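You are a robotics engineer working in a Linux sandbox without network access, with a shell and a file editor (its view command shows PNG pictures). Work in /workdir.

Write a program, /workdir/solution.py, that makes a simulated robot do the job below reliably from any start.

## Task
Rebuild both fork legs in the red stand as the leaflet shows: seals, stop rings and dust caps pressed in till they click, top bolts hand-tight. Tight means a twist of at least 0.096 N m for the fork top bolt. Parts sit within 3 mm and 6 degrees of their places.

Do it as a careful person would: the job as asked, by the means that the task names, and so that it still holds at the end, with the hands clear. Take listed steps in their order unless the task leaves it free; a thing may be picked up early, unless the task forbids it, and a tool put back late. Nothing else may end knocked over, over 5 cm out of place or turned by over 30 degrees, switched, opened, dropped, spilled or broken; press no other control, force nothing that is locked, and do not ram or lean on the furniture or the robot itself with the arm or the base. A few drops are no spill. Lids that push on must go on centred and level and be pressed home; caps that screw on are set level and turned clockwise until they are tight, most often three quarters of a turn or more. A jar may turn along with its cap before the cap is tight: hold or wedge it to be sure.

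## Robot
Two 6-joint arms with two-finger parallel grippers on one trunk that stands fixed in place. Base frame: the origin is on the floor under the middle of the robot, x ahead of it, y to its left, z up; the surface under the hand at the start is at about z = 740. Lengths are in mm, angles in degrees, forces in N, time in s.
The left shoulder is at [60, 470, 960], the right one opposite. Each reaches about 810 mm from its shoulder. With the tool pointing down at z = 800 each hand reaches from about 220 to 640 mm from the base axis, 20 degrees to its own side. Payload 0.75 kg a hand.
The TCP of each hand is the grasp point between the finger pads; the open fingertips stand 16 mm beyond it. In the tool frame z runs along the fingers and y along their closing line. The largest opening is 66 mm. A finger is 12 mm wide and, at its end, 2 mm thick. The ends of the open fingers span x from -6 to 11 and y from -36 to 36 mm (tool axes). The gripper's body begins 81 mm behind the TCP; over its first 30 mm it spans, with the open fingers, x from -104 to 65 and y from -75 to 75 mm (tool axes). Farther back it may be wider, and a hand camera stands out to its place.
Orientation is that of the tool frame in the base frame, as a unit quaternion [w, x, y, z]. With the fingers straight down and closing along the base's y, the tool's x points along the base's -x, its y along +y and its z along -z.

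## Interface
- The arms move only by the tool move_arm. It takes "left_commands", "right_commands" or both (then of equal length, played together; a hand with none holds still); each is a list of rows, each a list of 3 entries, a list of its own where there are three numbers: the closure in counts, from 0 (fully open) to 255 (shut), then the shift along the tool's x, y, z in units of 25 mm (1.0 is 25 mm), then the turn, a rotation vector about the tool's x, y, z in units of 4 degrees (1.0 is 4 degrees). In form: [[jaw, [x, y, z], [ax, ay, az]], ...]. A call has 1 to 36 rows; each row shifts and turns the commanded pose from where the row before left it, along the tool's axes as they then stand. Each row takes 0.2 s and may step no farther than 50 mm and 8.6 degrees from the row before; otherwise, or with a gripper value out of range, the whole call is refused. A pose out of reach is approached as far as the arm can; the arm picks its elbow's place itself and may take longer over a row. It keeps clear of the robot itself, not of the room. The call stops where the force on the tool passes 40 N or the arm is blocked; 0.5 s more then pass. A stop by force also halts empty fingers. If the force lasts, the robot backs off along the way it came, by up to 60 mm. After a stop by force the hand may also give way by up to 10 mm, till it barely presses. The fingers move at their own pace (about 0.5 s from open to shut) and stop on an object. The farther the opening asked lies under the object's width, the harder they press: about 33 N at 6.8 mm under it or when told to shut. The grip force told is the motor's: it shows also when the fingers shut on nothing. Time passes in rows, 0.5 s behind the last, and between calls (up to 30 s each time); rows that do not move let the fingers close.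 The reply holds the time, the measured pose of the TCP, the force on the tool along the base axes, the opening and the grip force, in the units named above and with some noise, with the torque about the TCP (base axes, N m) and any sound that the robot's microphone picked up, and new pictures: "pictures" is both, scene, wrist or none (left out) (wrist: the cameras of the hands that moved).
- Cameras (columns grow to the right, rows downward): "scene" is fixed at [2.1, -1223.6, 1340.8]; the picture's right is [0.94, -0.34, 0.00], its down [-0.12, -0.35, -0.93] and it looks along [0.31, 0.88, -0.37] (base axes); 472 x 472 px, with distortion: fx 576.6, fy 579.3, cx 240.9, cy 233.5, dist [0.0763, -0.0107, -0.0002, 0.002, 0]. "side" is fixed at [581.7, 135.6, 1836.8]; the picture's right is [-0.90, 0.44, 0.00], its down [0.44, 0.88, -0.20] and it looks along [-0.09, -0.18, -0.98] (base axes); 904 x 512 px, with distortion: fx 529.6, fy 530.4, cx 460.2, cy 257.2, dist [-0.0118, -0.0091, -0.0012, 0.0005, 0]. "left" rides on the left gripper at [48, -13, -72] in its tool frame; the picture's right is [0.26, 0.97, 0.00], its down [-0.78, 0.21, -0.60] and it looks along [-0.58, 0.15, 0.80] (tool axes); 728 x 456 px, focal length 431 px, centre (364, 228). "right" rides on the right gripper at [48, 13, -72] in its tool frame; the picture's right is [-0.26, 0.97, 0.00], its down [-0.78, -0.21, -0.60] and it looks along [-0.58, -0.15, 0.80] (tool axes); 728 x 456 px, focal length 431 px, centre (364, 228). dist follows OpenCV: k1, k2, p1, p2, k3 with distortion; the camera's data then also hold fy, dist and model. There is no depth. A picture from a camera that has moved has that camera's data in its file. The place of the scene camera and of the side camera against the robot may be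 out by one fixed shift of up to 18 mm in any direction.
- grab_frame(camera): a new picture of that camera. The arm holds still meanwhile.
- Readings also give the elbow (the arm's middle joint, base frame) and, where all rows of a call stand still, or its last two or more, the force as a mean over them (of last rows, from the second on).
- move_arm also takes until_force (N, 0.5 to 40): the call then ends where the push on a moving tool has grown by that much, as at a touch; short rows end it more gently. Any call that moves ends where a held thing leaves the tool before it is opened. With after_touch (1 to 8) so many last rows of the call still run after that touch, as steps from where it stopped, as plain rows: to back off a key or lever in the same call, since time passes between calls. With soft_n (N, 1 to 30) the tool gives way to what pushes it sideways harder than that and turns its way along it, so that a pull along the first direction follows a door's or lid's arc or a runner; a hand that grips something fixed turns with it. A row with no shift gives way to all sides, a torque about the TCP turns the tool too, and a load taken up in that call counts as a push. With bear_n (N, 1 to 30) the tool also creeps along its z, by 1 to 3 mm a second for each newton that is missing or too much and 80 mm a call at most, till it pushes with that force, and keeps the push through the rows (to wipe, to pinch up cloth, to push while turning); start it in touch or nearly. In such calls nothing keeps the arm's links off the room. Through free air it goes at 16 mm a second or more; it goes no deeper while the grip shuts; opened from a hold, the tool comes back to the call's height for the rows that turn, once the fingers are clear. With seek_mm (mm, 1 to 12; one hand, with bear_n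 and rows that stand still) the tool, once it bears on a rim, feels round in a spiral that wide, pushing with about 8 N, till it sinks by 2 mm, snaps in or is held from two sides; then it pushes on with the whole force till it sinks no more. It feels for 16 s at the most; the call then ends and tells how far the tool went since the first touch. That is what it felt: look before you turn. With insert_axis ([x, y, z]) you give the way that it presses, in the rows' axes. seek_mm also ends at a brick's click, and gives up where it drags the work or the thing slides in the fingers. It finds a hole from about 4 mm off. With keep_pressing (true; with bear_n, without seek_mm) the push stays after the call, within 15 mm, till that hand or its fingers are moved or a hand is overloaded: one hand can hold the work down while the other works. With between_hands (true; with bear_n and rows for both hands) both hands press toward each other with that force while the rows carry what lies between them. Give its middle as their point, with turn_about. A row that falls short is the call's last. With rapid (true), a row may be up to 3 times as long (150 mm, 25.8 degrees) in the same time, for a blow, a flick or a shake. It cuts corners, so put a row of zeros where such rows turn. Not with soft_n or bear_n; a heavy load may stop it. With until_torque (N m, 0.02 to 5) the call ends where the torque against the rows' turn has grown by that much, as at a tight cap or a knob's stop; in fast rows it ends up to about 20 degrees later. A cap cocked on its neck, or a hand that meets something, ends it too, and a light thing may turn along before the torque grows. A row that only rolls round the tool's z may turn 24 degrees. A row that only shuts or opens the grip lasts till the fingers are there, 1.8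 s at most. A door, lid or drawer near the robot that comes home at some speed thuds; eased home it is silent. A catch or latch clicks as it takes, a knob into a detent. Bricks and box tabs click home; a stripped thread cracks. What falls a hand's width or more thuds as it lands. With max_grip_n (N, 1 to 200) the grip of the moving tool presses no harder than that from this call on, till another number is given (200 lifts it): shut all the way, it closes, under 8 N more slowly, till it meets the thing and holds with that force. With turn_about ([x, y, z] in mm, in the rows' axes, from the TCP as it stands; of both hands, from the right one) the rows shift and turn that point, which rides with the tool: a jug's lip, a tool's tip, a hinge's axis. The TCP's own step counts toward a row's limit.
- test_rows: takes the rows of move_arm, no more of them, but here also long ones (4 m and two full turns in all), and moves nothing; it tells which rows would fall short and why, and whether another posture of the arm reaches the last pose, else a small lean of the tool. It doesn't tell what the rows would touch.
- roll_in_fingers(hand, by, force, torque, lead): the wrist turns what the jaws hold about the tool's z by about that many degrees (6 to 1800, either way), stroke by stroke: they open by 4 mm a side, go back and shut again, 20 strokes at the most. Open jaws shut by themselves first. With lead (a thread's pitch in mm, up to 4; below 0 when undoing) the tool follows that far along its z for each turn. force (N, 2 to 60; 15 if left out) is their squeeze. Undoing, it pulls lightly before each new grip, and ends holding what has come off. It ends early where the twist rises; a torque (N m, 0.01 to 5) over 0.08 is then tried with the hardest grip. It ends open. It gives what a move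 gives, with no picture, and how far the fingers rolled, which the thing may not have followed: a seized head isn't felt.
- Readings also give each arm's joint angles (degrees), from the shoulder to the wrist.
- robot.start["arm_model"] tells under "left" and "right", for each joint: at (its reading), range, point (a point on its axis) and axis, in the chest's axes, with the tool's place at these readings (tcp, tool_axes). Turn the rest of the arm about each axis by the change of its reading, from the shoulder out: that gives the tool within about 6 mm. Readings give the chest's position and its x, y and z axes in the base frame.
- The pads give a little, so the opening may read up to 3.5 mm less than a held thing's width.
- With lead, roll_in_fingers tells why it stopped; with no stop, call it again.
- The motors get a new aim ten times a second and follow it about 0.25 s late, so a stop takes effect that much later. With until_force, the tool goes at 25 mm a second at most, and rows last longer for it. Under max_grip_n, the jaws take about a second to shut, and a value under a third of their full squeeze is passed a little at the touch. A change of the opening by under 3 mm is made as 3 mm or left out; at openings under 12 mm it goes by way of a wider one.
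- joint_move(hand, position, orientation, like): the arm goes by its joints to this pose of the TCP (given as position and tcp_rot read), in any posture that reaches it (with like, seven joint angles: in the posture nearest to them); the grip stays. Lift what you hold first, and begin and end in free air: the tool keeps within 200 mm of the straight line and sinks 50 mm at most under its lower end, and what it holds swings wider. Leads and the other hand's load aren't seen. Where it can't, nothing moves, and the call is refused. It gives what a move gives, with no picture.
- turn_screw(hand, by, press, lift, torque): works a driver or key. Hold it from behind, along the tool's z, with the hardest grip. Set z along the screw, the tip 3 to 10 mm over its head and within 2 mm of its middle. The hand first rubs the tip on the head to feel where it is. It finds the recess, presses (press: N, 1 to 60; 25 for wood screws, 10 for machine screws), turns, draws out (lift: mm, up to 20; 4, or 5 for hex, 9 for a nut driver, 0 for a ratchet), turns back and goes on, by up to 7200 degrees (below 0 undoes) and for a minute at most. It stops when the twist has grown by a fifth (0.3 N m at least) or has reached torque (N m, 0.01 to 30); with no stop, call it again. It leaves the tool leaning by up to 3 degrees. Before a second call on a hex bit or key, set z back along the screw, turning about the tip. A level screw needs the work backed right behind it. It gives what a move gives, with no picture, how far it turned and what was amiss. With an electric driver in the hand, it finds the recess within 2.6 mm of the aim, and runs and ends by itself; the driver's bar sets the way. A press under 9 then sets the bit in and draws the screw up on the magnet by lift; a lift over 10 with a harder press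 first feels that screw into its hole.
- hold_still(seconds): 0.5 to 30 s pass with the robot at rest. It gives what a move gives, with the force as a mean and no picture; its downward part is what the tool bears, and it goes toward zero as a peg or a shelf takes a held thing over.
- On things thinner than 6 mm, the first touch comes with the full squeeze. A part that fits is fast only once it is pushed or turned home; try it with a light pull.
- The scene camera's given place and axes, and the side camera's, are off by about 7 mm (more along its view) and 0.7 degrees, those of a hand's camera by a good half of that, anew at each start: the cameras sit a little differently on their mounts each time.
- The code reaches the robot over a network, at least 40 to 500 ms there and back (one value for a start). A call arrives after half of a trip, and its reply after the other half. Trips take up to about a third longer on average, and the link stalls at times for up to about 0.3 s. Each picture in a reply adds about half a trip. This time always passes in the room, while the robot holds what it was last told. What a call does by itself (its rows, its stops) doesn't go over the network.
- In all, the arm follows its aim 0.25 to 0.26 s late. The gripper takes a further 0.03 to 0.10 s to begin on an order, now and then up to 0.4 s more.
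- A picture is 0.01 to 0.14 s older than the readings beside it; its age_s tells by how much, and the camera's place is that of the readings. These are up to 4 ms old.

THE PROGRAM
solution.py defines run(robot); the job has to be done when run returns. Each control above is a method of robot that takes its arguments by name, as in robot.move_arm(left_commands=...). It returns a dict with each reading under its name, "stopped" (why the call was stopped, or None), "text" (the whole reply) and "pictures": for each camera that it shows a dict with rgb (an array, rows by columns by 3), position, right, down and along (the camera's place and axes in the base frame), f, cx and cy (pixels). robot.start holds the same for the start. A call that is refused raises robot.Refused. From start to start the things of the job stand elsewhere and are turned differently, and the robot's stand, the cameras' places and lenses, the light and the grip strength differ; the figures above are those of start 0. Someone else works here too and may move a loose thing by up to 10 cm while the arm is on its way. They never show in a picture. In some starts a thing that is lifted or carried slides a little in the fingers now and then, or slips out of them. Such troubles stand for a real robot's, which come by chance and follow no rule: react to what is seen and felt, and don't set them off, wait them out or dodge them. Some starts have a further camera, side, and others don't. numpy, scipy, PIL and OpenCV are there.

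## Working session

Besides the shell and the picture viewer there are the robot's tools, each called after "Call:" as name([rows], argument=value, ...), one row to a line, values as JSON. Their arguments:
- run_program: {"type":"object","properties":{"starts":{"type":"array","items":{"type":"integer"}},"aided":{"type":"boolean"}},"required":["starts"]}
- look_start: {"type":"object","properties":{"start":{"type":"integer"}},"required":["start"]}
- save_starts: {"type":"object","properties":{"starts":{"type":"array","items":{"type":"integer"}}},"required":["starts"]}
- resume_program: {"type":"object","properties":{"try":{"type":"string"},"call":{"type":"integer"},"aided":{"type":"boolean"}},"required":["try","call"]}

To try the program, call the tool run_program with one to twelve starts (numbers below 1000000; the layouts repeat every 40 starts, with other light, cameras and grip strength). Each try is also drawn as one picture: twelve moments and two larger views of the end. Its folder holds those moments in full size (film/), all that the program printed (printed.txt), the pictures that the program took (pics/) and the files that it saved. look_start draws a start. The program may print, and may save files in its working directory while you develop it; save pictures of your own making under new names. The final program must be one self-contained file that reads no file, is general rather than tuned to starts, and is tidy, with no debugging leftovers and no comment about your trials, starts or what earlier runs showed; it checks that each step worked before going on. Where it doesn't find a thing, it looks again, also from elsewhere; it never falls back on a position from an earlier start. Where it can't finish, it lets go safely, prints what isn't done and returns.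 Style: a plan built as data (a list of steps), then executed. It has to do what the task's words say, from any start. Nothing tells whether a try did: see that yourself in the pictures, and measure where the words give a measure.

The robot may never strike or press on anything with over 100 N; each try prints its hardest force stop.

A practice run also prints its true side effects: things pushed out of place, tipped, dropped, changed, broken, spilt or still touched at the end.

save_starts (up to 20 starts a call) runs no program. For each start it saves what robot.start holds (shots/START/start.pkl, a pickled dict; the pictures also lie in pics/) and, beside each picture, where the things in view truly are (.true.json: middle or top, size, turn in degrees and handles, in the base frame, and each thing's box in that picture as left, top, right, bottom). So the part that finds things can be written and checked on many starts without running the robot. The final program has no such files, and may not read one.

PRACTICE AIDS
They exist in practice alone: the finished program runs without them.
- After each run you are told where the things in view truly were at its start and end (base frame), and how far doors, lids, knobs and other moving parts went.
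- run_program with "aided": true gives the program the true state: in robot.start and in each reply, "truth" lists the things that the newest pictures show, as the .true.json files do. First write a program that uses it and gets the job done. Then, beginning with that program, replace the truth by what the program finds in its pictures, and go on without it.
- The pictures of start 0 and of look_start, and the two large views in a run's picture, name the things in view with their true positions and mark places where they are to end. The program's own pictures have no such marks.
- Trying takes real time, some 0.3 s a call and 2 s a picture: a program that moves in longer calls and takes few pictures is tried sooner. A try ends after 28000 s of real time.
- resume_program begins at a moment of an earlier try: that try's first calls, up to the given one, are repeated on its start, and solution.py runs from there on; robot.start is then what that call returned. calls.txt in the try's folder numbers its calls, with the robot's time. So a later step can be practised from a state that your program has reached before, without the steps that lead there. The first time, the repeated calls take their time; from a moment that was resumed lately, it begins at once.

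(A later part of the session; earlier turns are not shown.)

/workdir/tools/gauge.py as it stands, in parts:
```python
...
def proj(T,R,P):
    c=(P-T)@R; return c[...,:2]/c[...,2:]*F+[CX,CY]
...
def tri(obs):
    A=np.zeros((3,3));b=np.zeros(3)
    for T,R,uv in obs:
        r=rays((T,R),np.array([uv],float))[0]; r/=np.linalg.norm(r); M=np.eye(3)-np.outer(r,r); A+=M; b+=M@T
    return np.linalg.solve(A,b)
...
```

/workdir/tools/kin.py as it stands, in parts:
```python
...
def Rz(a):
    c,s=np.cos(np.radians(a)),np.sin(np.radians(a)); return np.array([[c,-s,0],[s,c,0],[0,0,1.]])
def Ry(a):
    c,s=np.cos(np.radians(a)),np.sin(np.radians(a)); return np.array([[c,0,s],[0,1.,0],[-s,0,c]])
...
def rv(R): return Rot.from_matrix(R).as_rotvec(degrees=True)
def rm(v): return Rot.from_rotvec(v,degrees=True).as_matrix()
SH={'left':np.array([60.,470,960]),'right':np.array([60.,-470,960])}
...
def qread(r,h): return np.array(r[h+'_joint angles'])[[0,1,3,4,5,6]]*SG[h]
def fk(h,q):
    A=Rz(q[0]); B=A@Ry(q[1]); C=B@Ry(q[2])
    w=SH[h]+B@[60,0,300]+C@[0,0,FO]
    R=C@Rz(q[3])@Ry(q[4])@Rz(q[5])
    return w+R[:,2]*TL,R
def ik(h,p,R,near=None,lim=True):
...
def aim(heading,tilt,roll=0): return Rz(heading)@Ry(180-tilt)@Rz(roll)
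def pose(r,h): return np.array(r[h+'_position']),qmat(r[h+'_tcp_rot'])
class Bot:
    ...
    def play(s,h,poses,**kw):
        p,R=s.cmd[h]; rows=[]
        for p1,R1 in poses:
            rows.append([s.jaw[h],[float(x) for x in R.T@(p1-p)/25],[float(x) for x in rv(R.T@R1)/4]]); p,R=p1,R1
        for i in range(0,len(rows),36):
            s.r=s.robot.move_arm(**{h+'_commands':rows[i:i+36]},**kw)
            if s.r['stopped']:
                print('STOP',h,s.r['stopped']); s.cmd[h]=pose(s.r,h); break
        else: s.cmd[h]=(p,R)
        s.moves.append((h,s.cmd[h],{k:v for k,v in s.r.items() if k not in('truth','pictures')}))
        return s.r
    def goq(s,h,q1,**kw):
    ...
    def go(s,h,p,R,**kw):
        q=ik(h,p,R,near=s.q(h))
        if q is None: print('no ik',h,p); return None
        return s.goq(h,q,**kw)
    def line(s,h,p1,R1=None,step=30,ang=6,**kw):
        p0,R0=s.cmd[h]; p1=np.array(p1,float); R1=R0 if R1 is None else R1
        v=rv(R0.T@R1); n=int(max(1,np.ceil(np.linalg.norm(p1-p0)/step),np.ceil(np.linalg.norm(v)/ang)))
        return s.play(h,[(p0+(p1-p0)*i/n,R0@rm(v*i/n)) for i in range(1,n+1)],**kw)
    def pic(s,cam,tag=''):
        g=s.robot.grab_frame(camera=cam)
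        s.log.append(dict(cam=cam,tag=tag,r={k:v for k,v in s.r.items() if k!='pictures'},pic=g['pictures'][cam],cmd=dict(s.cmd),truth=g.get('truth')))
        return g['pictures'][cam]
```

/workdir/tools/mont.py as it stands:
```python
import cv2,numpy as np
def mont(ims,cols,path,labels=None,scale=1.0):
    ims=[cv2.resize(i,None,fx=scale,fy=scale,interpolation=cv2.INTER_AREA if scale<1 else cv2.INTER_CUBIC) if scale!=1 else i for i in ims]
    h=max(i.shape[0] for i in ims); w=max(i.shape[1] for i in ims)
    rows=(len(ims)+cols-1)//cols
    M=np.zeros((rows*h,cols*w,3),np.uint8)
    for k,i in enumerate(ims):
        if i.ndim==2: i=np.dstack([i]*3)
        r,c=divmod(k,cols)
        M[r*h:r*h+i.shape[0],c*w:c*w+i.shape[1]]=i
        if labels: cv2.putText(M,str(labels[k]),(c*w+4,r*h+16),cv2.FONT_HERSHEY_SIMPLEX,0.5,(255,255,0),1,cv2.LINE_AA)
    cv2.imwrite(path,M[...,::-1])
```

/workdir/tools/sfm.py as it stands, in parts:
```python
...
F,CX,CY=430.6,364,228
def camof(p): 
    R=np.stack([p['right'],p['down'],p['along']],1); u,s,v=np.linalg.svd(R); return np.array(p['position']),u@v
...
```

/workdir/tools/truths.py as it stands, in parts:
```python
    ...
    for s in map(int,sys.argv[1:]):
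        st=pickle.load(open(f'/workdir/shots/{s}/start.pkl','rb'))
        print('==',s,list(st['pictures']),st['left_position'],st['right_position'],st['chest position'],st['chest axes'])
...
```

```bash
cd /workdir; cat > tools/armfit.py <<'E'
import sys,pickle
sys.path.insert(0,'/workdir/tools')
from sfm import *
def frames(h,q):
    A=Rz(q[0]); B=A@Ry(q[1]); C=B@Ry(q[2]); D=C@Rz(q[3]); E=D@Ry(q[4]); R=E@Rz(q[5])
    e=SH[h]+B@[60,0,300]; w=e+C[:,2]*FO
    return [SH[h],SH[h],e,w,w,w],[A[:,2],A[:,1],B[:,1],C[:,2],D[:,1],E[:,2]],e,w,R
def grav(h,q):
    o,a,e,w,R=frames(h,q)
    ms=[(0.79,1,SH[h]+(e-SH[h])*0.7),(0.32,2,e+(w-e)*0.35),(0.41,3,e+(w-e)*0.85),(0.12,4,w+R[:,2]*45),(0.75,5,w+R@[-8,0,100])]
    return np.array([sum(m*9.81e-3*np.cross(c-o[j],[0,0,-1])@a[j] for m,k,c in ms if k>=j) for j in range(6)])
if __name__=='__main__':
  for run in sys.argv[1:]:
    L,M=pickle.load(open(f'/workdir/runs/{run}/log.pkl','rb')); L=[l for l in L if l['tag']=='']
    T,R,X,cnt=pickle.load(open(f'/workdir/runs/{run}/sfm2.pkl','rb'))
    D=[]
    for i,l in enumerate(L):
        if cnt[i]<60: continue
        h=l['cam']; p,Rt=pose(l['r'],h); t0,r0=camof(l['pic'])
        D.append((h,i,qread(l['r'],h),Rt.T@(t0-p),Rt.T@r0,p,Rt,ik(h,*l['cmd'][h],near=qread(l['r'],h),lim=False)))
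    CM={h:(np.mean([d[3] for d in D if d[0]==h],0),Rot.from_matrix([d[4] for d in D if d[0]==h]).mean().as_matrix()) for h in SH}
    print(CM, np.std([d[3] for d in D if d[0]=='left'],0))
    Q=[]
    for h,i,q,_,_,p,Rt,qc in D:
        t0,r0=camof(L[i]['pic']); Rr=r0@CM[h][1].T; pr=t0-Rr@CM[h][0]
        Q.append(ik(h,pr,Rr,near=q,lim=False))
    G=[grav(d[0],q) for d,q in zip(D,Q)]
    for mode in ('b','bg','bgs','bgd','bgsd'):
        def res(x,full=False):
            o=[]
            for (h,i,_,_,_,_,_,qc),q,g in zip(D,Q,G):
                y=x[7:37] if h=='left' else x[37:]
                dq=y[:6]+('g' in mode)*y[12:18]*g+('s' in mode)*y[18:24]*np.tanh(g/0.05)+('d' in mode)*y[24:30]*(qc-q)
                p,Rt=fk(h,q+dq); t=p+Rt@(CM[h][0]+y[6:9]); r=Rt@CM[h][1]@rm(y[9:12])
                tt=rm(x[3:6])@(T[i]-[450,0,750])*(1+x[6]/100)+x[:3]+[450,0,750]
                o.append(np.r_[t-tt,rv(r@(rm(x[3:6])@R[i]).T)*4])
            if full: return np.array(o)
            return np.r_[np.ravel(o),x[:7]*0.2,x[7:]*0.1]
        f=least_squares(res,np.zeros(67),loss='soft_l1',f_scale=0.7,max_nfev=25)
        e=res(f.x,True); print(run,mode,'rms',np.sqrt((e**2).mean(0))/[1,1,1,4,4,4],'med',np.median(np.abs(e),0)/[1,1,1,4,4,4],'gauge',f.x[:7])
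        if mode in('b','bg','bgsd'):
          for y in (f.x[7:37],f.x[37:]): print('    b',y[:6],'cam',y[6:12],'g',y[12:18],*(('s',y[18:24],'d',y[24:]) if 's' in mode else ()))
E
export OMP_NUM_THREADS=1 OPENBLAS_NUM_THREADS=1; (timeout 300 python3 tools/armfit.py 004_start0 > /tmp/a & timeout 300 python3 tools/armfit.py 004_start42 >/tmp/b; wait); cat /tmp/a; tail -n +5 /tmp/b
```

```text
{'left': (array([ 48.49, -12.6 , -72.75]), array([[ 0.26, -0.78, -0.58],
       [ 0.97,  0.21,  0.15],
       [ 0.  , -0.6 ,  0.8 ]])), 'right': (array([ 48.5 ,  12.75, -72.55]), array([[-0.26, -0.78, -0.58],
       [ 0.97, -0.21, -0.15],
       [-0.  , -0.6 ,  0.8 ]]))} [0.59 0.78 0.29]
004_start0 b rms [0.51 0.44 0.53 0.06 0.09 0.06] med [0.27 0.26 0.34 0.04 0.04 0.03] gauge [ 5.4  -0.66 -1.92  0.04 -0.07 -0.03  0.07]
    b [ 0.34  0.34 -0.37 -0.75 -0.7  -0.42] cam [ 2.23  0.38 -1.63  0.53  1.12 -0.68] g [ 0. -0. -0.  0. -0. -0.]
    b [ 0.32 -0.14  0.24 -0.96 -2.13  0.89] cam [-3.4  -1.12  1.72 -0.17 -0.62  0.96] g [0. 0. 0. 0. 0. 0.]
004_start0 bg rms [0.5  0.44 0.51 0.05 0.08 0.05] med [0.27 0.32 0.38 0.03 0.04 0.04] gauge [ 5.44 -1.08 -1.85  0.02 -0.07 -0.04  0.08]
    b [ 0.32  0.47 -0.4  -0.78 -0.69 -0.42] cam [ 2.24  0.37 -1.74  0.53  1.13 -0.68] g [-0.   -0.01 -0.01 -0.34 -0.04  0.25]
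    b [ 0.29 -0.19  0.46 -0.97 -2.12  0.87] cam [-3.43 -1.14  1.67 -0.19 -0.62  0.95] g [-0.    0.   -0.05  0.37  0.06  2.29]
004_start0 bgs rms [0.51 0.44 0.51 0.06 0.08 0.05] med [0.25 0.32 0.38 0.04 0.04 0.03] gauge [ 5.44 -1.08 -1.85  0.02 -0.07 -0.04  0.08]
004_start0 bgd rms [0.49 0.42 0.51 0.06 0.08 0.05] med [0.3  0.3  0.36 0.04 0.04 0.03] gauge [ 5.38 -0.92 -1.79  0.03 -0.08 -0.03  0.06]
004_start0 bgsd rms [0.5  0.42 0.5  0.06 0.08 0.05] med [0.3  0.32 0.36 0.04 0.04 0.03] gauge [ 5.4  -0.9  -1.74  0.03 -0.08 -0.03  0.06]
    b [ 0.31  0.23 -0.2  -0.81 -0.81 -0.42] cam [ 2.24  0.37 -1.77  0.53  1.12 -0.68] g [ 0.   -0.01  0.    0.08 -0.21  0.23] s [ 0.    0.23 -0.2  -0.1   0.18  0.02] d [-0.01  0.02  0.03  0.11 -0.05  0.11]
    b [ 0.3  -0.1   0.2  -0.97 -2.03  0.89] cam [-3.43 -1.11  1.76 -0.19 -0.61  0.95] g [ 0.    0.   -0.04  0.31  0.09 -0.01] s [ 0.   -0.1   0.2   0.02 -0.09  0.15] d [ 0.15  0.    0.02 -0.01  0.04  0.01]
       [-0.  , -0.6 ,  0.8 ]]))} [0.5  0.37 0.33]
004_start42 b rms [0.38 0.43 0.41 0.05 0.08 0.05] med [0.19 0.29 0.17 0.04 0.03 0.03] gauge [-3.07  2.02  1.47 -0.01 -0.27  0.21 -0.05]
    b [ 0.27 -0.44  0.16 -0.38  1.12  0.33] cam [-1.34 -1.38 -0.08  0.27 -1.12  1.42] g [-0. -0. -0.  0.  0.  0.]
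    b [ 0.07 -0.07 -0.22  0.28  1.44  0.55] cam [ 2.81  3.52 -6.59 -0.01  1.1  -1.09] g [0. 0. 0. 0. 0. 0.]
004_start42 bg rms [0.35 0.42 0.39 0.05 0.08 0.05] med [0.18 0.29 0.2  0.04 0.04 0.03] gauge [-2.97  2.42  1.51  0.01 -0.27  0.23 -0.08]
    b [ 0.29 -0.43  0.13 -0.36  1.15  0.32] cam [-1.35 -1.39 -0.17  0.27 -1.12  1.42] g [-0.   -0.    0.02  0.07 -0.17  0.64]
    b [ 0.09  0.15 -0.4   0.3   1.4   0.56] cam [ 2.76  3.52 -6.53 -0.01  1.1  -1.1 ] g [ 0.   -0.03  0.03 -0.15  0.09 -0.25]
004_start42 bgs rms [0.35 0.43 0.39 0.05 0.08 0.05] med [0.17 0.3  0.2  0.03 0.03 0.03] gauge [-2.95  2.45  1.53  0.01 -0.27  0.24 -0.08]
004_start42 bgd rms [0.33 0.41 0.37 0.05 0.08 0.05] med [0.22 0.29 0.22 0.04 0.04 0.04] gauge [-2.95  2.6   1.39  0.02 -0.27  0.24 -0.08]
004_start42 bgsd rms [0.33 0.41 0.37 0.05 0.07 0.05] med [0.22 0.29 0.22 0.04 0.04 0.04] gauge [-2.96  2.59  1.4   0.02 -0.27  0.24 -0.08]
    b [ 0.31 -0.22  0.05 -0.36  1.19  0.32] cam [-1.39 -1.38 -0.13  0.26 -1.12  1.42] g [ 0.   -0.    0.03 -0.12 -0.13 -0.52] s [ 0.   -0.22  0.05  0.03 -0.05  0.07] d [-0.02  0.01 -0.03  0.03 -0.    0.02]
    b [ 0.09  0.1  -0.25  0.29  1.27  0.55] cam [ 2.84  3.55 -6.58  0.02  1.11 -1.1 ] g [ 0.   -0.03  0.05 -0.02  0.04  0.04] s [-0.    0.1  -0.25  0.    0.12 -0.03] d [ 0.05  0.    0.04 -0.12  0.19 -0.1 ]
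```

```bash
cd /workdir
python3 - <<'E'
import sys,pickle,cv2
sys.path.insert(0,'/workdir/tools')
from gauge import *
L,M=pickle.load(open(f'/workdir/runs/004_start42/log.pkl','rb'))
T,R,X,cnt=pickle.load(open(f'/workdir/runs/004_start42/sfm2.pkl','rb'))
s=2.0
ys=np.arange(420,-100,-1/s); xs=np.arange(620,240,-1/s)
G=np.stack([*np.meshgrid(xs,ys,indexing='ij'),np.full((len(xs),len(ys)),750.)],-1)
st=[]
for i in range(48):
    if cnt[i]<80: continue
    c=(G-T[i])@R[i]; u=(c[...,:2]/c[...,2:]*F+[CX,CY]).astype(np.float32)
    im=L[i]['pic']['rgb'].astype(np.float32); 
    dark=cv2.morphologyEx((cv2.GaussianBlur(im.mean(2),(0,0),2)<62).astype(np.uint8),cv2.MORPH_OPEN,np.ones((15,15)))
    dark=cv2.dilate(dark,np.ones((21,21)))
    im[dark>0]=np.nan
    o=cv2.remap(im,u[...,0],u[...,1],cv2.INTER_LINEAR,borderValue=(np.nan,)*3); o[c[...,2]<30]=np.nan; o[c[...,2]>420]=np.nan; st.append(o.astype(np.float16))
st=np.sort(np.array(st),0); n=(~np.isnan(st)).sum(0); o=np.take_along_axis(st,(n//2)[None].clip(0,len(st)-1),0)[0]
o=np.nan_to_num(o).astype(np.uint8).copy()
for y in range(-100,420,50): u=int((420-y)*s); cv2.line(o,(u,0),(u,12),(255,255,0)); cv2.putText(o,str(y),(u+2,24),0,0.4,(255,255,0))
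for x in range(250,620,50): v=int((620-x)*s); cv2.line(o,(0,v),(12,v),(255,255,0)); cv2.putText(o,str(x),(14,v+4),0,0.4,(255,255,0))
cv2.imwrite('view/a.png',o[...,::-1])
L,M=pickle.load(open(f'/workdir/runs/004_start0/log.pkl','rb'))
T,R,X,cnt=pickle.load(open(f'/workdir/runs/004_start0/sfm2.pkl','rb'))
print('mouthL',tri([(T[13],R[13],(321,109)),(T[14],R[14],(286,226)),(T[15],R[15],(315,219)),(T[9],R[9],(336,138))]))
print('mouthR',tri([(T[13],R[13],(496,115)),(T[16],R[16],(375,225)),(T[15],R[15],(571,196))]))
from mont import mont
mont([cv2.resize(L[15]['pic']['rgb'][130:350,200:420],None,fx=3,fy=3,interpolation=cv2.INTER_CUBIC),cv2.resize(L[10]['pic']['rgb'][0:290,130:420],None,fx=2.27,fy=2.27,interpolation=cv2.INTER_CUBIC)],2,'view/b.png')
E
```

```text
mouthL [465.2   60.48 959.47]
mouthR [465.45 -59.03 960.66]
```

View /workdir/view/a.png

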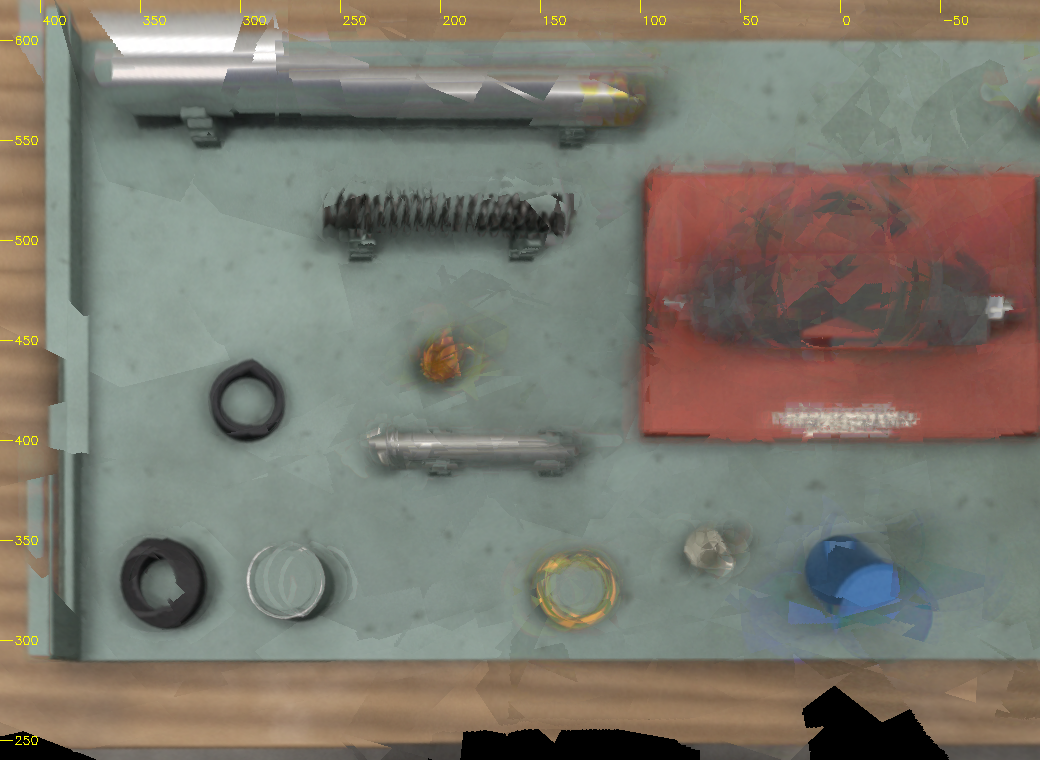

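View /workdir/view/b.png

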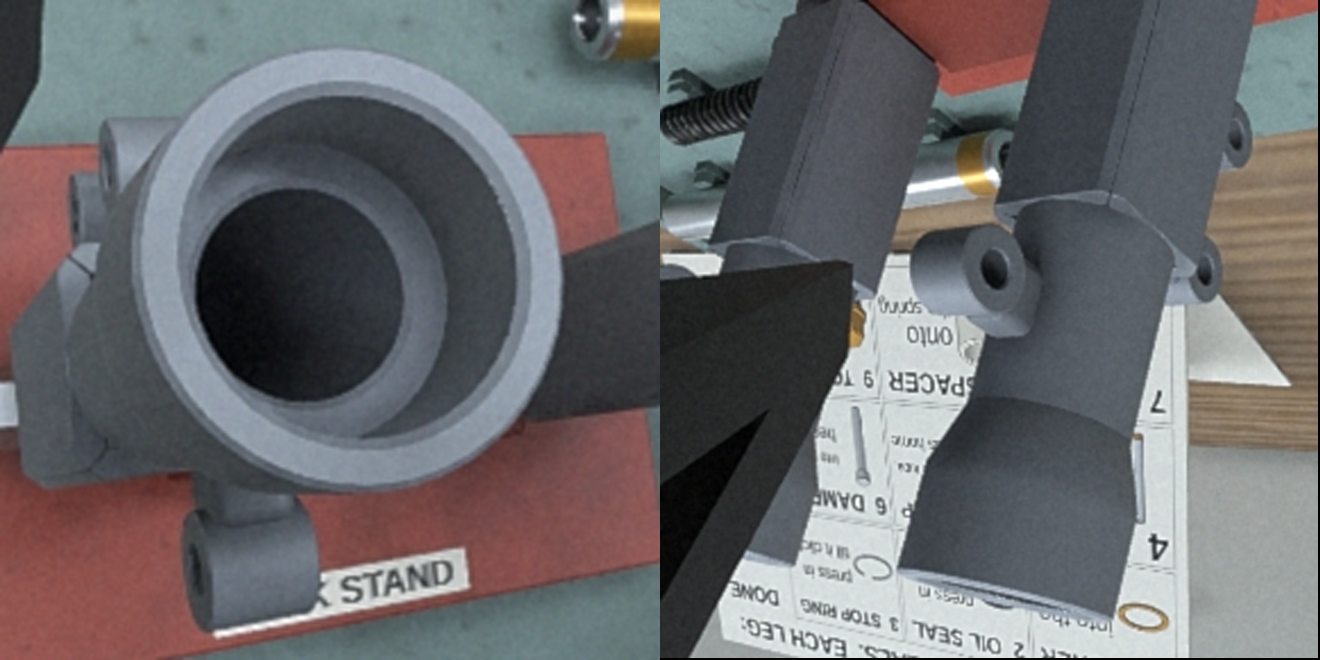

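```bash
cd /workdir; cat > tools/meas.py <<'E'
import sys,pickle,cv2
sys.path.insert(0,'/workdir/tools')
from gauge import *
from mont import mont
class V:
    def __init__(s,rgb,T,R):
        s.rgb=rgb; s.T=T; s.R=R; s.im=cv2.GaussianBlur(rgb.astype(np.float32),(0,0),0.6)
def load(run,minc=60):
    L,M=pickle.load(open(f'/workdir/runs/{run}/log.pkl','rb'))
    T,R,X,cnt=pickle.load(open(f'/workdir/runs/{run}/sfm2.pkl','rb'))
    return [V(L[i]['pic']['rgb'],T[i],R[i]) for i in range(len(T)) if cnt[i]>=minc]
def profile(v,uv,n,reach):
    t=np.arange(-reach-1,reach+1.01,0.5); tg=np.c_[-n[:,1],n[:,0]]
    acc=0
    for k in (-1,0,1):
        u=((uv+k*tg)[:,None]+t[None,:,None]*n[:,None]).astype(np.float32)
        acc=acc+cv2.remap(v.im,u[...,0],u[...,1],cv2.INTER_LINEAR)/3
    return t[1:-1],np.linalg.norm(acc[:,2:]-acc[:,:-2],axis=2)
def edges(v,P,Tn,reach,thr=4):
    uv=proj(v.T,v.R,P); d=proj(v.T,v.R,P+Tn*0.01)-uv; d/=np.linalg.norm(d,axis=1)[:,None]+1e-12; n=np.c_[d[:,1],-d[:,0]]
    z=(P-v.T)@v.R[:,2]
    t,g=profile(v,uv,n,reach); k=(g*np.exp(-(t/reach)**2*0.5))[:,1:-1].argmax(1)+1; a=np.arange(len(P))
    g0,g1,g2=g[a,k-1],g[a,k],g[a,k+1]; off=t[k]+0.25*(g0-g2)/np.minimum(g0-2*g1+g2,-1e-6)
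    ok=(g1>thr)&(g1>=g0)&(g1>=g2)&(z>30)&(uv[:,0]>4)&(uv[:,0]<723)&(uv[:,1]>4)&(uv[:,1]<451)
    return ok,uv+n*off[:,None],n
def C(c,r,ax=(0,0,1),n=48):
    ax=np.array(ax,float); ax/=np.linalg.norm(ax); e=np.cross(ax,[1,0,0] if abs(ax[0])<.9 else [0,1,0]); e/=np.linalg.norm(e); f=np.cross(ax,e)
    a=np.arange(n)[:,None]*2*np.pi/n; return c+r*(np.cos(a)*e+np.sin(a)*f),-np.sin(a)*e+np.cos(a)*f
def Ln(a,b,n=40):
    a,b=np.array(a,float),np.array(b,float); return a+(b-a)*np.linspace(.03,.97,n)[:,None],np.tile((b-a)/np.linalg.norm(b-a),(n,1))
def Sil(v,a,b,r,n=15):
    a,b=np.array(a,float),np.array(b,float); ax=(b-a)/np.linalg.norm(b-a); d=v.T-a; d-=ax*(d@ax); D=np.linalg.norm(d); d/=D; e=np.cross(ax,d); c=min(r/D,.99); s=np.sqrt(1-c*c)
    return cat([Ln(a+r*(c*d+k*s*e),b+r*(c*d+k*s*e),n) for k in(1,-1)])
def cat(l): return np.concatenate([a for a,b in l]),np.concatenate([b for a,b in l])
def fit(views,model,x0,name,reaches=(6,4,2.5,1.5,1.5),thr=4,maxd=420,minfrac=0.3,sig=None):
    x=np.array(x0,float); x0=x.copy()
    for reach in reaches:
        O=[]
        for v in views:
            P,Tn=model(x,v)
            if np.linalg.norm(P-v.T,axis=1).min()>maxd: continue
            ok,uv,n=edges(v,P,Tn,reach,thr)
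            if ok.mean()>minfrac: O.append((v,ok,uv[ok],n[ok]))
        f=least_squares(lambda y:np.concatenate([((proj(v.T,v.R,model(y,v)[0][ok])-uv)*n).sum(1) for v,ok,uv,n in O]+[(y-x0)*(0.05 if sig is None else 1/np.array(sig))]),x,loss='cauchy',f_scale=max(reach/4,.4),max_nfev=8); x=f.x
    print(name,x,'views',len(O),'med %.2f'%np.median(np.abs(f.fun))); return x
E
cat > /tmp/m1.py <<'E'
import sys; sys.path.insert(0,'/workdir/tools')
from meas import *
Vs=load(sys.argv[1])
for s in (1,-1):
    fit(Vs,lambda x,v:cat([C(x[:3],x[3]),C(x[:3],x[4])]),[327,s*135,764.5,18,13.6],'washer')
    fit(Vs,lambda x,v:C(x[:3],x[3]),[465,s*60,960,23.3],'mouth outer',reaches=(3,2,1.5,1.5))
    m=fit(Vs,lambda x,v:C(x[:3],x[3]),[465,s*60,959,18.9],'mouth inner',reaches=(3,2,1.5,1.5))
    top=[v for v in Vs if np.hypot(*(v.T[:2]-m[:2]))<0.45*(v.T[2]-960)]
    fit(top,lambda x,v:C(np.r_[m[:2],x[0]],x[1]),[940,13.7],'seat inner',reaches=(8,5,3,2,1.5))
    fit(top,lambda x,v:C(np.r_[m[:2],x[0]],x[1]),[941,18.9],'seat outer',reaches=(8,5,3,2,1.5),thr=3)
    fit(Vs,lambda x,v:Sil(v,[x[0],s*130,x[1]],[x[0],s*340,x[1]],x[2]),[564,768,13],'tube',minfrac=.15)
    fit(Vs,lambda x,v:Sil(v,[x[0],s*135,x[1]],[x[0],s*210,x[1]],x[2]),[394,761,7],'damper',minfrac=.15)
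    fit(Vs,lambda x,v:Ln([410,x[0],x[1]],[525,x[0],x[1]]),[s*95,762],'plate side')
    fit(Vs,lambda x,v:Sil(v,[465,s*60,945],[465,s*60,958],x[0]),[23.3],'leg top',reaches=(3,2,1.5))
    fit(Vs,lambda x,v:Sil(v,[465,s*60,890],[465,s*60,915],x[0]),[18],'leg neck')
fit(Vs,lambda x,v:Ln([x[0],-370,x[1]],[x[0],370,x[1]],120),[290,749],'tray front',minfrac=.1)
fit(Vs,lambda x,v:Ln([x[0],-370,x[1]],[x[0],370,x[1]],120),[600,749],'tray back',minfrac=.1)
fit(Vs,lambda x,v:Ln([x[0],-90,x[1]],[x[0],90,x[1]]),[400,762],'plate front')
fit(Vs,lambda x,v:Ln([x[0],-90,x[1]],[x[0],90,x[1]]),[530,762],'plate back')
fit(Vs,lambda x,v:cat([Ln([x[0],x[2],x[4]],[x[0],x[3],x[4]],20),Ln([x[1],x[2],x[4]],[x[1],x[3],x[4]],20),Ln([x[0],x[2],x[4]],[x[1],x[2],x[4]],6),Ln([x[0],x[3],x[4]],[x[1],x[3],x[4]],6)]),[406,418,-35,35,762.7],'label')
d=fit(Vs,lambda x,v:C(x[:3],x[3]),[330,0,803,20],'driver top',reaches=(12,8,5,3,2,1.5))
fit(Vs,lambda x,v:Sil(v,np.r_[d[:2],755],np.r_[d[:2],775],x[0]),[18],'driver body')
E
export OMP_NUM_THREADS=1 OPENBLAS_NUM_THREADS=1; (timeout 300 python3 /tmp/m1.py 004_start0 > /tmp/a 2>&1 & timeout 300 python3 /tmp/m1.py 004_start42 >/tmp/b 2>&1; wait); paste /tmp/a /tmp/b | expand -t 80
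```

```text
washer [327.04 135.04 765.57  18.16  13.83] views 12 med 0.15                   washer [327.09 135.1  765.89  18.2   13.82] views 15 med 0.12
mouth outer [465.17  59.91 961.64  24.22] views 19 med 0.33                     mouth outer [465.02  59.8  961.35  24.12] views 15 med 0.29
mouth inner [465.19  59.89 961.13  18.57] views 19 med 0.34                     mouth inner [464.95  59.81 960.31  19.21] views 11 med 0.25
seat inner [940.27  13.11] views 2 med 0.40                                     seat inner [940.84  13.08] views 2 med 0.12
seat outer [939.4   19.35] views 2 med 0.38                                     seat outer [940.03  19.29] views 2 med 0.28
tube [562.97 768.56  11.95] views 11 med 0.17                                   tube [562.74 769.12  12.05] views 11 med 0.10
damper [393.52 757.16   5.32] views 9 med 0.37                                  damper [393.13 756.94   4.63] views 9 med 0.33
plate side [ 99.93 761.61] views 15 med 0.19                                    plate side [ 99.36 760.96] views 14 med 0.15
leg top [24.09] views 19 med 0.31                                               leg top [24.12] views 16 med 0.20
leg neck [19.12] views 24 med 0.36                                              leg neck [19.06] views 18 med 0.14
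washer [ 327.12 -135.13  765.88   18.14   13.85] views 8 med 0.14               washer [ 327.11 -135.13  765.8    18.26   13.76] views 11 med 0.13
mouth outer [465.02 -59.88 961.61  24.05] views 19 med 0.37                     mouth outer [464.98 -60.21 961.42  24.  ] views 13 med 0.18
mouth inner [465.   -60.11 961.31  18.59] views 19 med 0.38                     mouth inner [464.83 -60.43 961.16  18.57] views 14 med 0.26
seat inner [939.7   13.17] views 2 med 0.19                                     seat inner [939.99  13.04] views 2 med 0.22
seat outer [938.8   19.13] views 2 med 0.34                                     seat outer [941.02  18.78] views 2 med 0.19
tube [562.85 770.26  12.74] views 13 med 0.19                                   tube [563.07 769.59  12.68] views 11 med 0.16
damper [393.51 758.66   4.87] views 10 med 0.36                                 damper [393.08 757.91   5.28] views 7 med 0.14
plate side [-99.65 761.45] views 16 med 0.16                                    plate side [-99.5  761.05] views 12 med 0.31
leg top [24.02] views 20 med 0.35                                               leg top [24.01] views 13 med 0.16
leg neck [19.22] views 22 med 0.22                                              leg neck [19.01] views 16 med 0.17
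tray front [290.54 749.95] views 21 med 0.14                                    tray front [290.46 750.03] views 18 med 0.12
tray back [599.47 750.36] views 25 med 0.09                                     tray back [599.51 750.42] views 20 med 0.10
plate front [401.04 760.3 ] views 19 med 0.11                                   plate front [400.16 762.49] views 14 med 0.10
plate back [530.19 761.25] views 20 med 0.09                                    plate back [530.12 761.31] views 17 med 0.09
label [403.49 414.82 -35.17  35.19 762.6 ] views 21 med 0.07                    label [403.26 414.83 -35.19  35.39 762.62] views 21 med 0.09
driver top [335.09  -0.02 810.24  20.95] views 16 med 0.13                      driver top [334.96  -0.04 810.39  21.02] views 14 med 0.12
driver body [17.77] views 14 med 0.10                                           driver body [17.58] views 7 med 0.16
```

```bash
cd /workdir
cat > solution.py <<'E'
import sys,pickle
sys.path.insert(0,'/workdir/tools')
from kin import *
def run(robot):
    b=Bot(robot)
    b.go('right',[300,-200,1080],aim(0,0))
    b.go('left',[250,200,1100],aim(-20,60,0)); b.go('right',[250,-200,1100],aim(20,60,0))
    for jaw in (0,50,100,130,160,200,255,0):
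        for h in SH:
            b.jaw[h]=jaw; b.play(h,[b.cmd[h]]*4); b.pic(h,'fing')
    if abs(robot.start['left_position'][0]-279.9)<0.5:
        b.go('right',[300,-100,1050],aim(0,0))
        for z,t in ((1130,55),(1030,70)):
            b.go('left',[230,130,z],aim(-95,t,0))
            q=b.q('right'); 
            for a in list(range(-165,170,22))[::1 if z>1100 else -1]:
                q[5]=a; b.goq('right',q); b.pic('right','pose'); b.pic('left','grip')
    pickle.dump((b.log,b.moves),open('log.pkl','wb'))
E
```

```text
(no output)
```

Call:
run_program(starts=[0,42])

```text
start 0: the program ran to its end; ended at 153 s after 134 calls; force stops 0; side effects: none; picture: runs/005_start0/film.png
truly, at the start (base frame, mm): backing washer middle [327.0, 135.0, 764.0], turned -90.0 degrees; chrome fork tube middle [564.0, 225.0, 768.0], turned 0.0 degrees; damper rod middle [394.0, 180.0, 761.0], turned 0.0 degrees; short fork spring middle [504.0, 200.0, 764.0], turned 0.0 degrees; spring spacer middle [312.0, 63.0, 762.0], turned -65.0 degrees; backing washer middle [327.0, -135.0, 764.0], turned -90.0 degrees; chrome fork tube middle [564.0, -225.0, 768.0], turned -180.0 degrees; damper rod middle [394.0, -180.0, 761.0], turned 180.0 degrees; short fork spring middle [504.0, -200.0, 764.0], turned 180.0 degrees; spring spacer middle [389.0, -430.0, 753.0], turned 122.0 degrees; fork oil seal middle [499.0, 313.0, 754.0], turned -107.0 degrees; wire stop ring middle [327.0, 270.0, 764.0], turned -90.0 degrees; fork dust cap middle [281.0, 209.0, 754.0], turned 61.0 degrees; fork top bolt middle [442.0, 270.0, 761.0], turned -159.0 degrees; fork oil seal middle [277.0, -294.0, 750.0], turned -59.0 degrees; wire stop ring middle [327.0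, -270.0, 764.0], turned -90.0 degrees
truly, at the end (base frame, mm): backing washer middle [327.0, 135.0, 764.0], turned -90.0 degrees; chrome fork tube middle [564.0, 225.0, 768.0], turned 0.0 degrees; damper rod middle [394.0, 180.0, 761.0], turned 0.0 degrees; short fork spring middle [504.0, 200.0, 764.0], turned 0.0 degrees; spring spacer middle [312.0, 63.0, 762.0], turned -65.0 degrees; backing washer middle [327.0, -135.0, 764.0], turned -90.0 degrees; chrome fork tube middle [564.0, -225.0, 768.0], turned -180.0 degrees; damper rod middle [394.0, -180.0, 761.0], turned 180.0 degrees; short fork spring middle [504.0, -200.0, 764.0], turned 180.0 degrees; spring spacer middle [389.0, -430.0, 753.0], turned 122.0 degrees; fork oil seal middle [499.0, 313.0, 754.0], turned -107.0 degrees; wire stop ring middle [327.0, 270.0, 764.0], turned -90.0 degrees; fork dust cap middle [281.0, 209.0, 754.0], turned 61.0 degrees; fork top bolt middle [442.0, 270.0, 761.0], turned -159.0 degrees; fork oil seal middle [277.0, -294.0, 750.0], turned -59.0 degrees; wire stop ring middle [327.0, -270.0, 764.0], turned -90.0 degrees

start 42: the program ran to its end; ended at 42 s after 35 calls; force stops 0; side effects: none; picture: runs/005_start42/film.png
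truly, at the start (base frame, mm): backing washer middle [327.0, 135.0, 764.0], turned -90.0 degrees; chrome fork tube middle [564.0, 225.0, 768.0], turned 0.0 degrees; damper rod middle [394.0, 180.0, 761.0], turned 0.0 degrees; short fork spring middle [504.0, 200.0, 764.0], turned 0.0 degrees; spring spacer middle [346.0, 68.0, 762.0], turned -89.0 degrees; backing washer middle [327.0, -135.0, 764.0], turned -90.0 degrees; chrome fork tube middle [564.0, -225.0, 768.0], turned -180.0 degrees; damper rod middle [394.0, -180.0, 761.0], turned 180.0 degrees; short fork spring middle [504.0, -200.0, 764.0], turned -180.0 degrees; spring spacer middle [514.0, -321.0, 762.0], turned 5.0 degrees; fork oil seal middle [417.0, 296.0, 754.0], turned -80.0 degrees; wire stop ring middle [327.0, 270.0, 764.0], turned -90.0 degrees; fork dust cap middle [327.0, 335.0, 757.0], turned -90.0 degrees; fork top bolt middle [438.0, 200.0, 761.0], turned -39.0 degrees; fork oil seal middle [427.0, -273.0, 754.0], turned 113.0 degrees; wire stop ring middle [327.0, -270.0, 764.0], turned -90.0 degrees
truly, at the end (base frame, mm): backing washer middle [327.0, 135.0, 764.0], turned -90.0 degrees; chrome fork tube middle [564.0, 225.0, 768.0], turned 0.0 degrees; damper rod middle [394.0, 180.0, 761.0], turned 0.0 degrees; short fork spring middle [504.0, 200.0, 764.0], turned 0.0 degrees; spring spacer middle [346.0, 68.0, 762.0], turned -89.0 degrees; backing washer middle [327.0, -135.0, 764.0], turned -90.0 degrees; chrome fork tube middle [564.0, -225.0, 768.0], turned -180.0 degrees; damper rod middle [394.0, -180.0, 761.0], turned 180.0 degrees; short fork spring middle [504.0, -200.0, 764.0], turned -180.0 degrees; spring spacer middle [514.0, -321.0, 762.0], turned 5.0 degrees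; fork oil seal middle [417.0, 296.0, 754.0], turned -80.0 degrees; wire stop ring middle [327.0, 270.0, 764.0], turned -90.0 degrees; fork dust cap middle [327.0, 335.0, 757.0], turned -90.0 degrees; fork top bolt middle [438.0, 200.0, 761.0], turned -39.0 degrees; fork oil seal middle [427.0, -273.0, 754.0], turned 113.0 degrees; wire stop ring middle [327.0, -270.0, 764.0], turned -90.0 degrees
```

```bash
cd /workdir; cat > /tmp/carve.py <<'E'
import sys,pickle,cv2
sys.path.insert(0,'/workdir/tools')
from gauge import *
from mont import mont
# nominal mount from start pictures
for h in SH:
    ts=[];rs=[]
    for s in range(40):
        st=pickle.load(open(f'shots/{s}/start.pkl','rb')); m=st['arm_model'][h]; Rt=np.array(m['tool_axes']).T; p=np.array(m['tcp'])+[0,0,960]
        t0,r0=camof(st['pictures'][h]); ts.append(Rt.T@(t0-p)); rs.append(Rt.T@r0)
    print(h,np.mean(ts,0),np.std(ts,0),np.round(Rot.from_matrix(rs).mean().as_matrix(),4).tolist(),(Rot.from_matrix(rs)*Rot.from_matrix(rs).mean().inv()).magnitude().std()*57.3)
    globals()['CM'+h]=(np.mean(ts,0),Rot.from_matrix(rs).mean().as_matrix())
CM={'left':CMleft,'right':CMright}
cal={'left':([0.34,0.34,-0.37,-0.75,-0.7,-0.42],[2.23,.38,-1.63],[.53,1.12,-.68]),'right':([.32,-.14,.24,-.96,-2.13,.89],[-3.4,-1.12,1.72],[-.17,-.62,.96])}
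def tool(l):
    h=l['cam']; t0,r0=camof(l['pic']); R=r0@CM[h][1].T; q=ik(h,t0-R@CM[h][0],R,near=qread(l['r'],h),lim=False); return fk(h,q+cal[h][0])
def cam(l):
    h=l['cam']; p,R=tool(l); return p+R@(CM[h][0]+cal[h][1]),R@CM[h][1]@rm(cal[h][2])
L,M=pickle.load(open('runs/005_start0/log.pkl','rb'))
G=[(L[i-1],L[i]) for i in range(len(L)) if L[i]['tag']=='grip']
g=np.stack(np.meshgrid(np.arange(-125,90,1.5),np.arange(-95,95,1.5),np.arange(-215,26,1.5),indexing='ij'),-1).astype(np.float32); P=g.reshape(-1,3)
vote=np.zeros(len(P),np.int8); ims=[]
for a,l in G:
    p,R=tool(a); T,Rc=cam(l); c=P@(R.T@Rc).astype(np.float32)+((p-T)@Rc).astype(np.float32); u=np.round(c[:,:2]/c[:,2:]*F+[CX,CY]).astype(int)
    im=l['pic']['rgb']; br=cv2.erode((cv2.GaussianBlur(im.max(2),(0,0),.7)>85).astype(np.uint8),np.ones((2,2)))
    ok=(u[:,0]>=0)&(u[:,0]<728)&(u[:,1]>=0)&(u[:,1]<456); vote[ok]+=br[u[ok,1],u[ok,0]].astype(np.int8)
occ=(vote<=1).reshape(g.shape[:3]); np.save('/tmp/occ.npy',occ)
def show(a,lab,x0,y0):
    im=np.dstack([cv2.resize((255-np.clip(a*8+60*(a>0),0,255)).astype(np.uint8),None,fx=4.5,fy=4.5,interpolation=cv2.INTER_NEAREST)]*3).copy()
    for x in range(-220,100,20):
        u=int((x-x0)*3); v=int((x-y0)*3); cv2.line(im,(u,0),(u,2000),(255,170,170)); cv2.line(im,(0,v),(2000,v),(255,170,170)); cv2.putText(im,str(x),(u,10),0,.35,(255,0,0)); cv2.putText(im,str(x),(0,v),0,.35,(255,0,0))
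    return im
mont([show(occ.sum(1).T,'xz',-125,-215),show(occ.sum(0).T,'yz',-95,-215)],2,'view/a.png')
FL=[l for l in L if l['tag']=='fing']
print([(l['cam'][0],l['r'][l['cam']+'_finger_gap']) for l in FL])
mont([(255*(FL[i]['pic']['rgb']/255.)**.6).astype(np.uint8) for i in (0,1,6,7,10,12)],2,'view/b.png',scale=.8)
E
OMP_NUM_THREADS=1 timeout 300 python3 /tmp/carve.py
```

```text
left [ 48.3  -12.69 -72.89] [0.81 0.88 0.13] [[0.256, -0.7757, -0.5768], [0.9667, 0.2054, 0.1529], [-0.0001, -0.5967, 0.8024]] 0.033253679466608746
right [ 48.29  12.75 -72.29] [0.59 0.69 0.14] [[-0.2559, -0.7758, -0.5768], [0.9667, -0.2054, -0.1526], [-0.0001, -0.5967, 0.8025]] 0.035184191378086795
[('l', 66.0), ('r', 66.0), ('l', 52.9), ('r', 52.9), ('l', 40.0), ('r', 40.0), ('l', 31.9), ('r', 31.9), ('l', 25.1), ('r', 25.1), ('l', 13.9), ('r', 13.9), ('l', 0.0), ('r', 0.0), ('l', 65.8), ('r', 66.0)]
```

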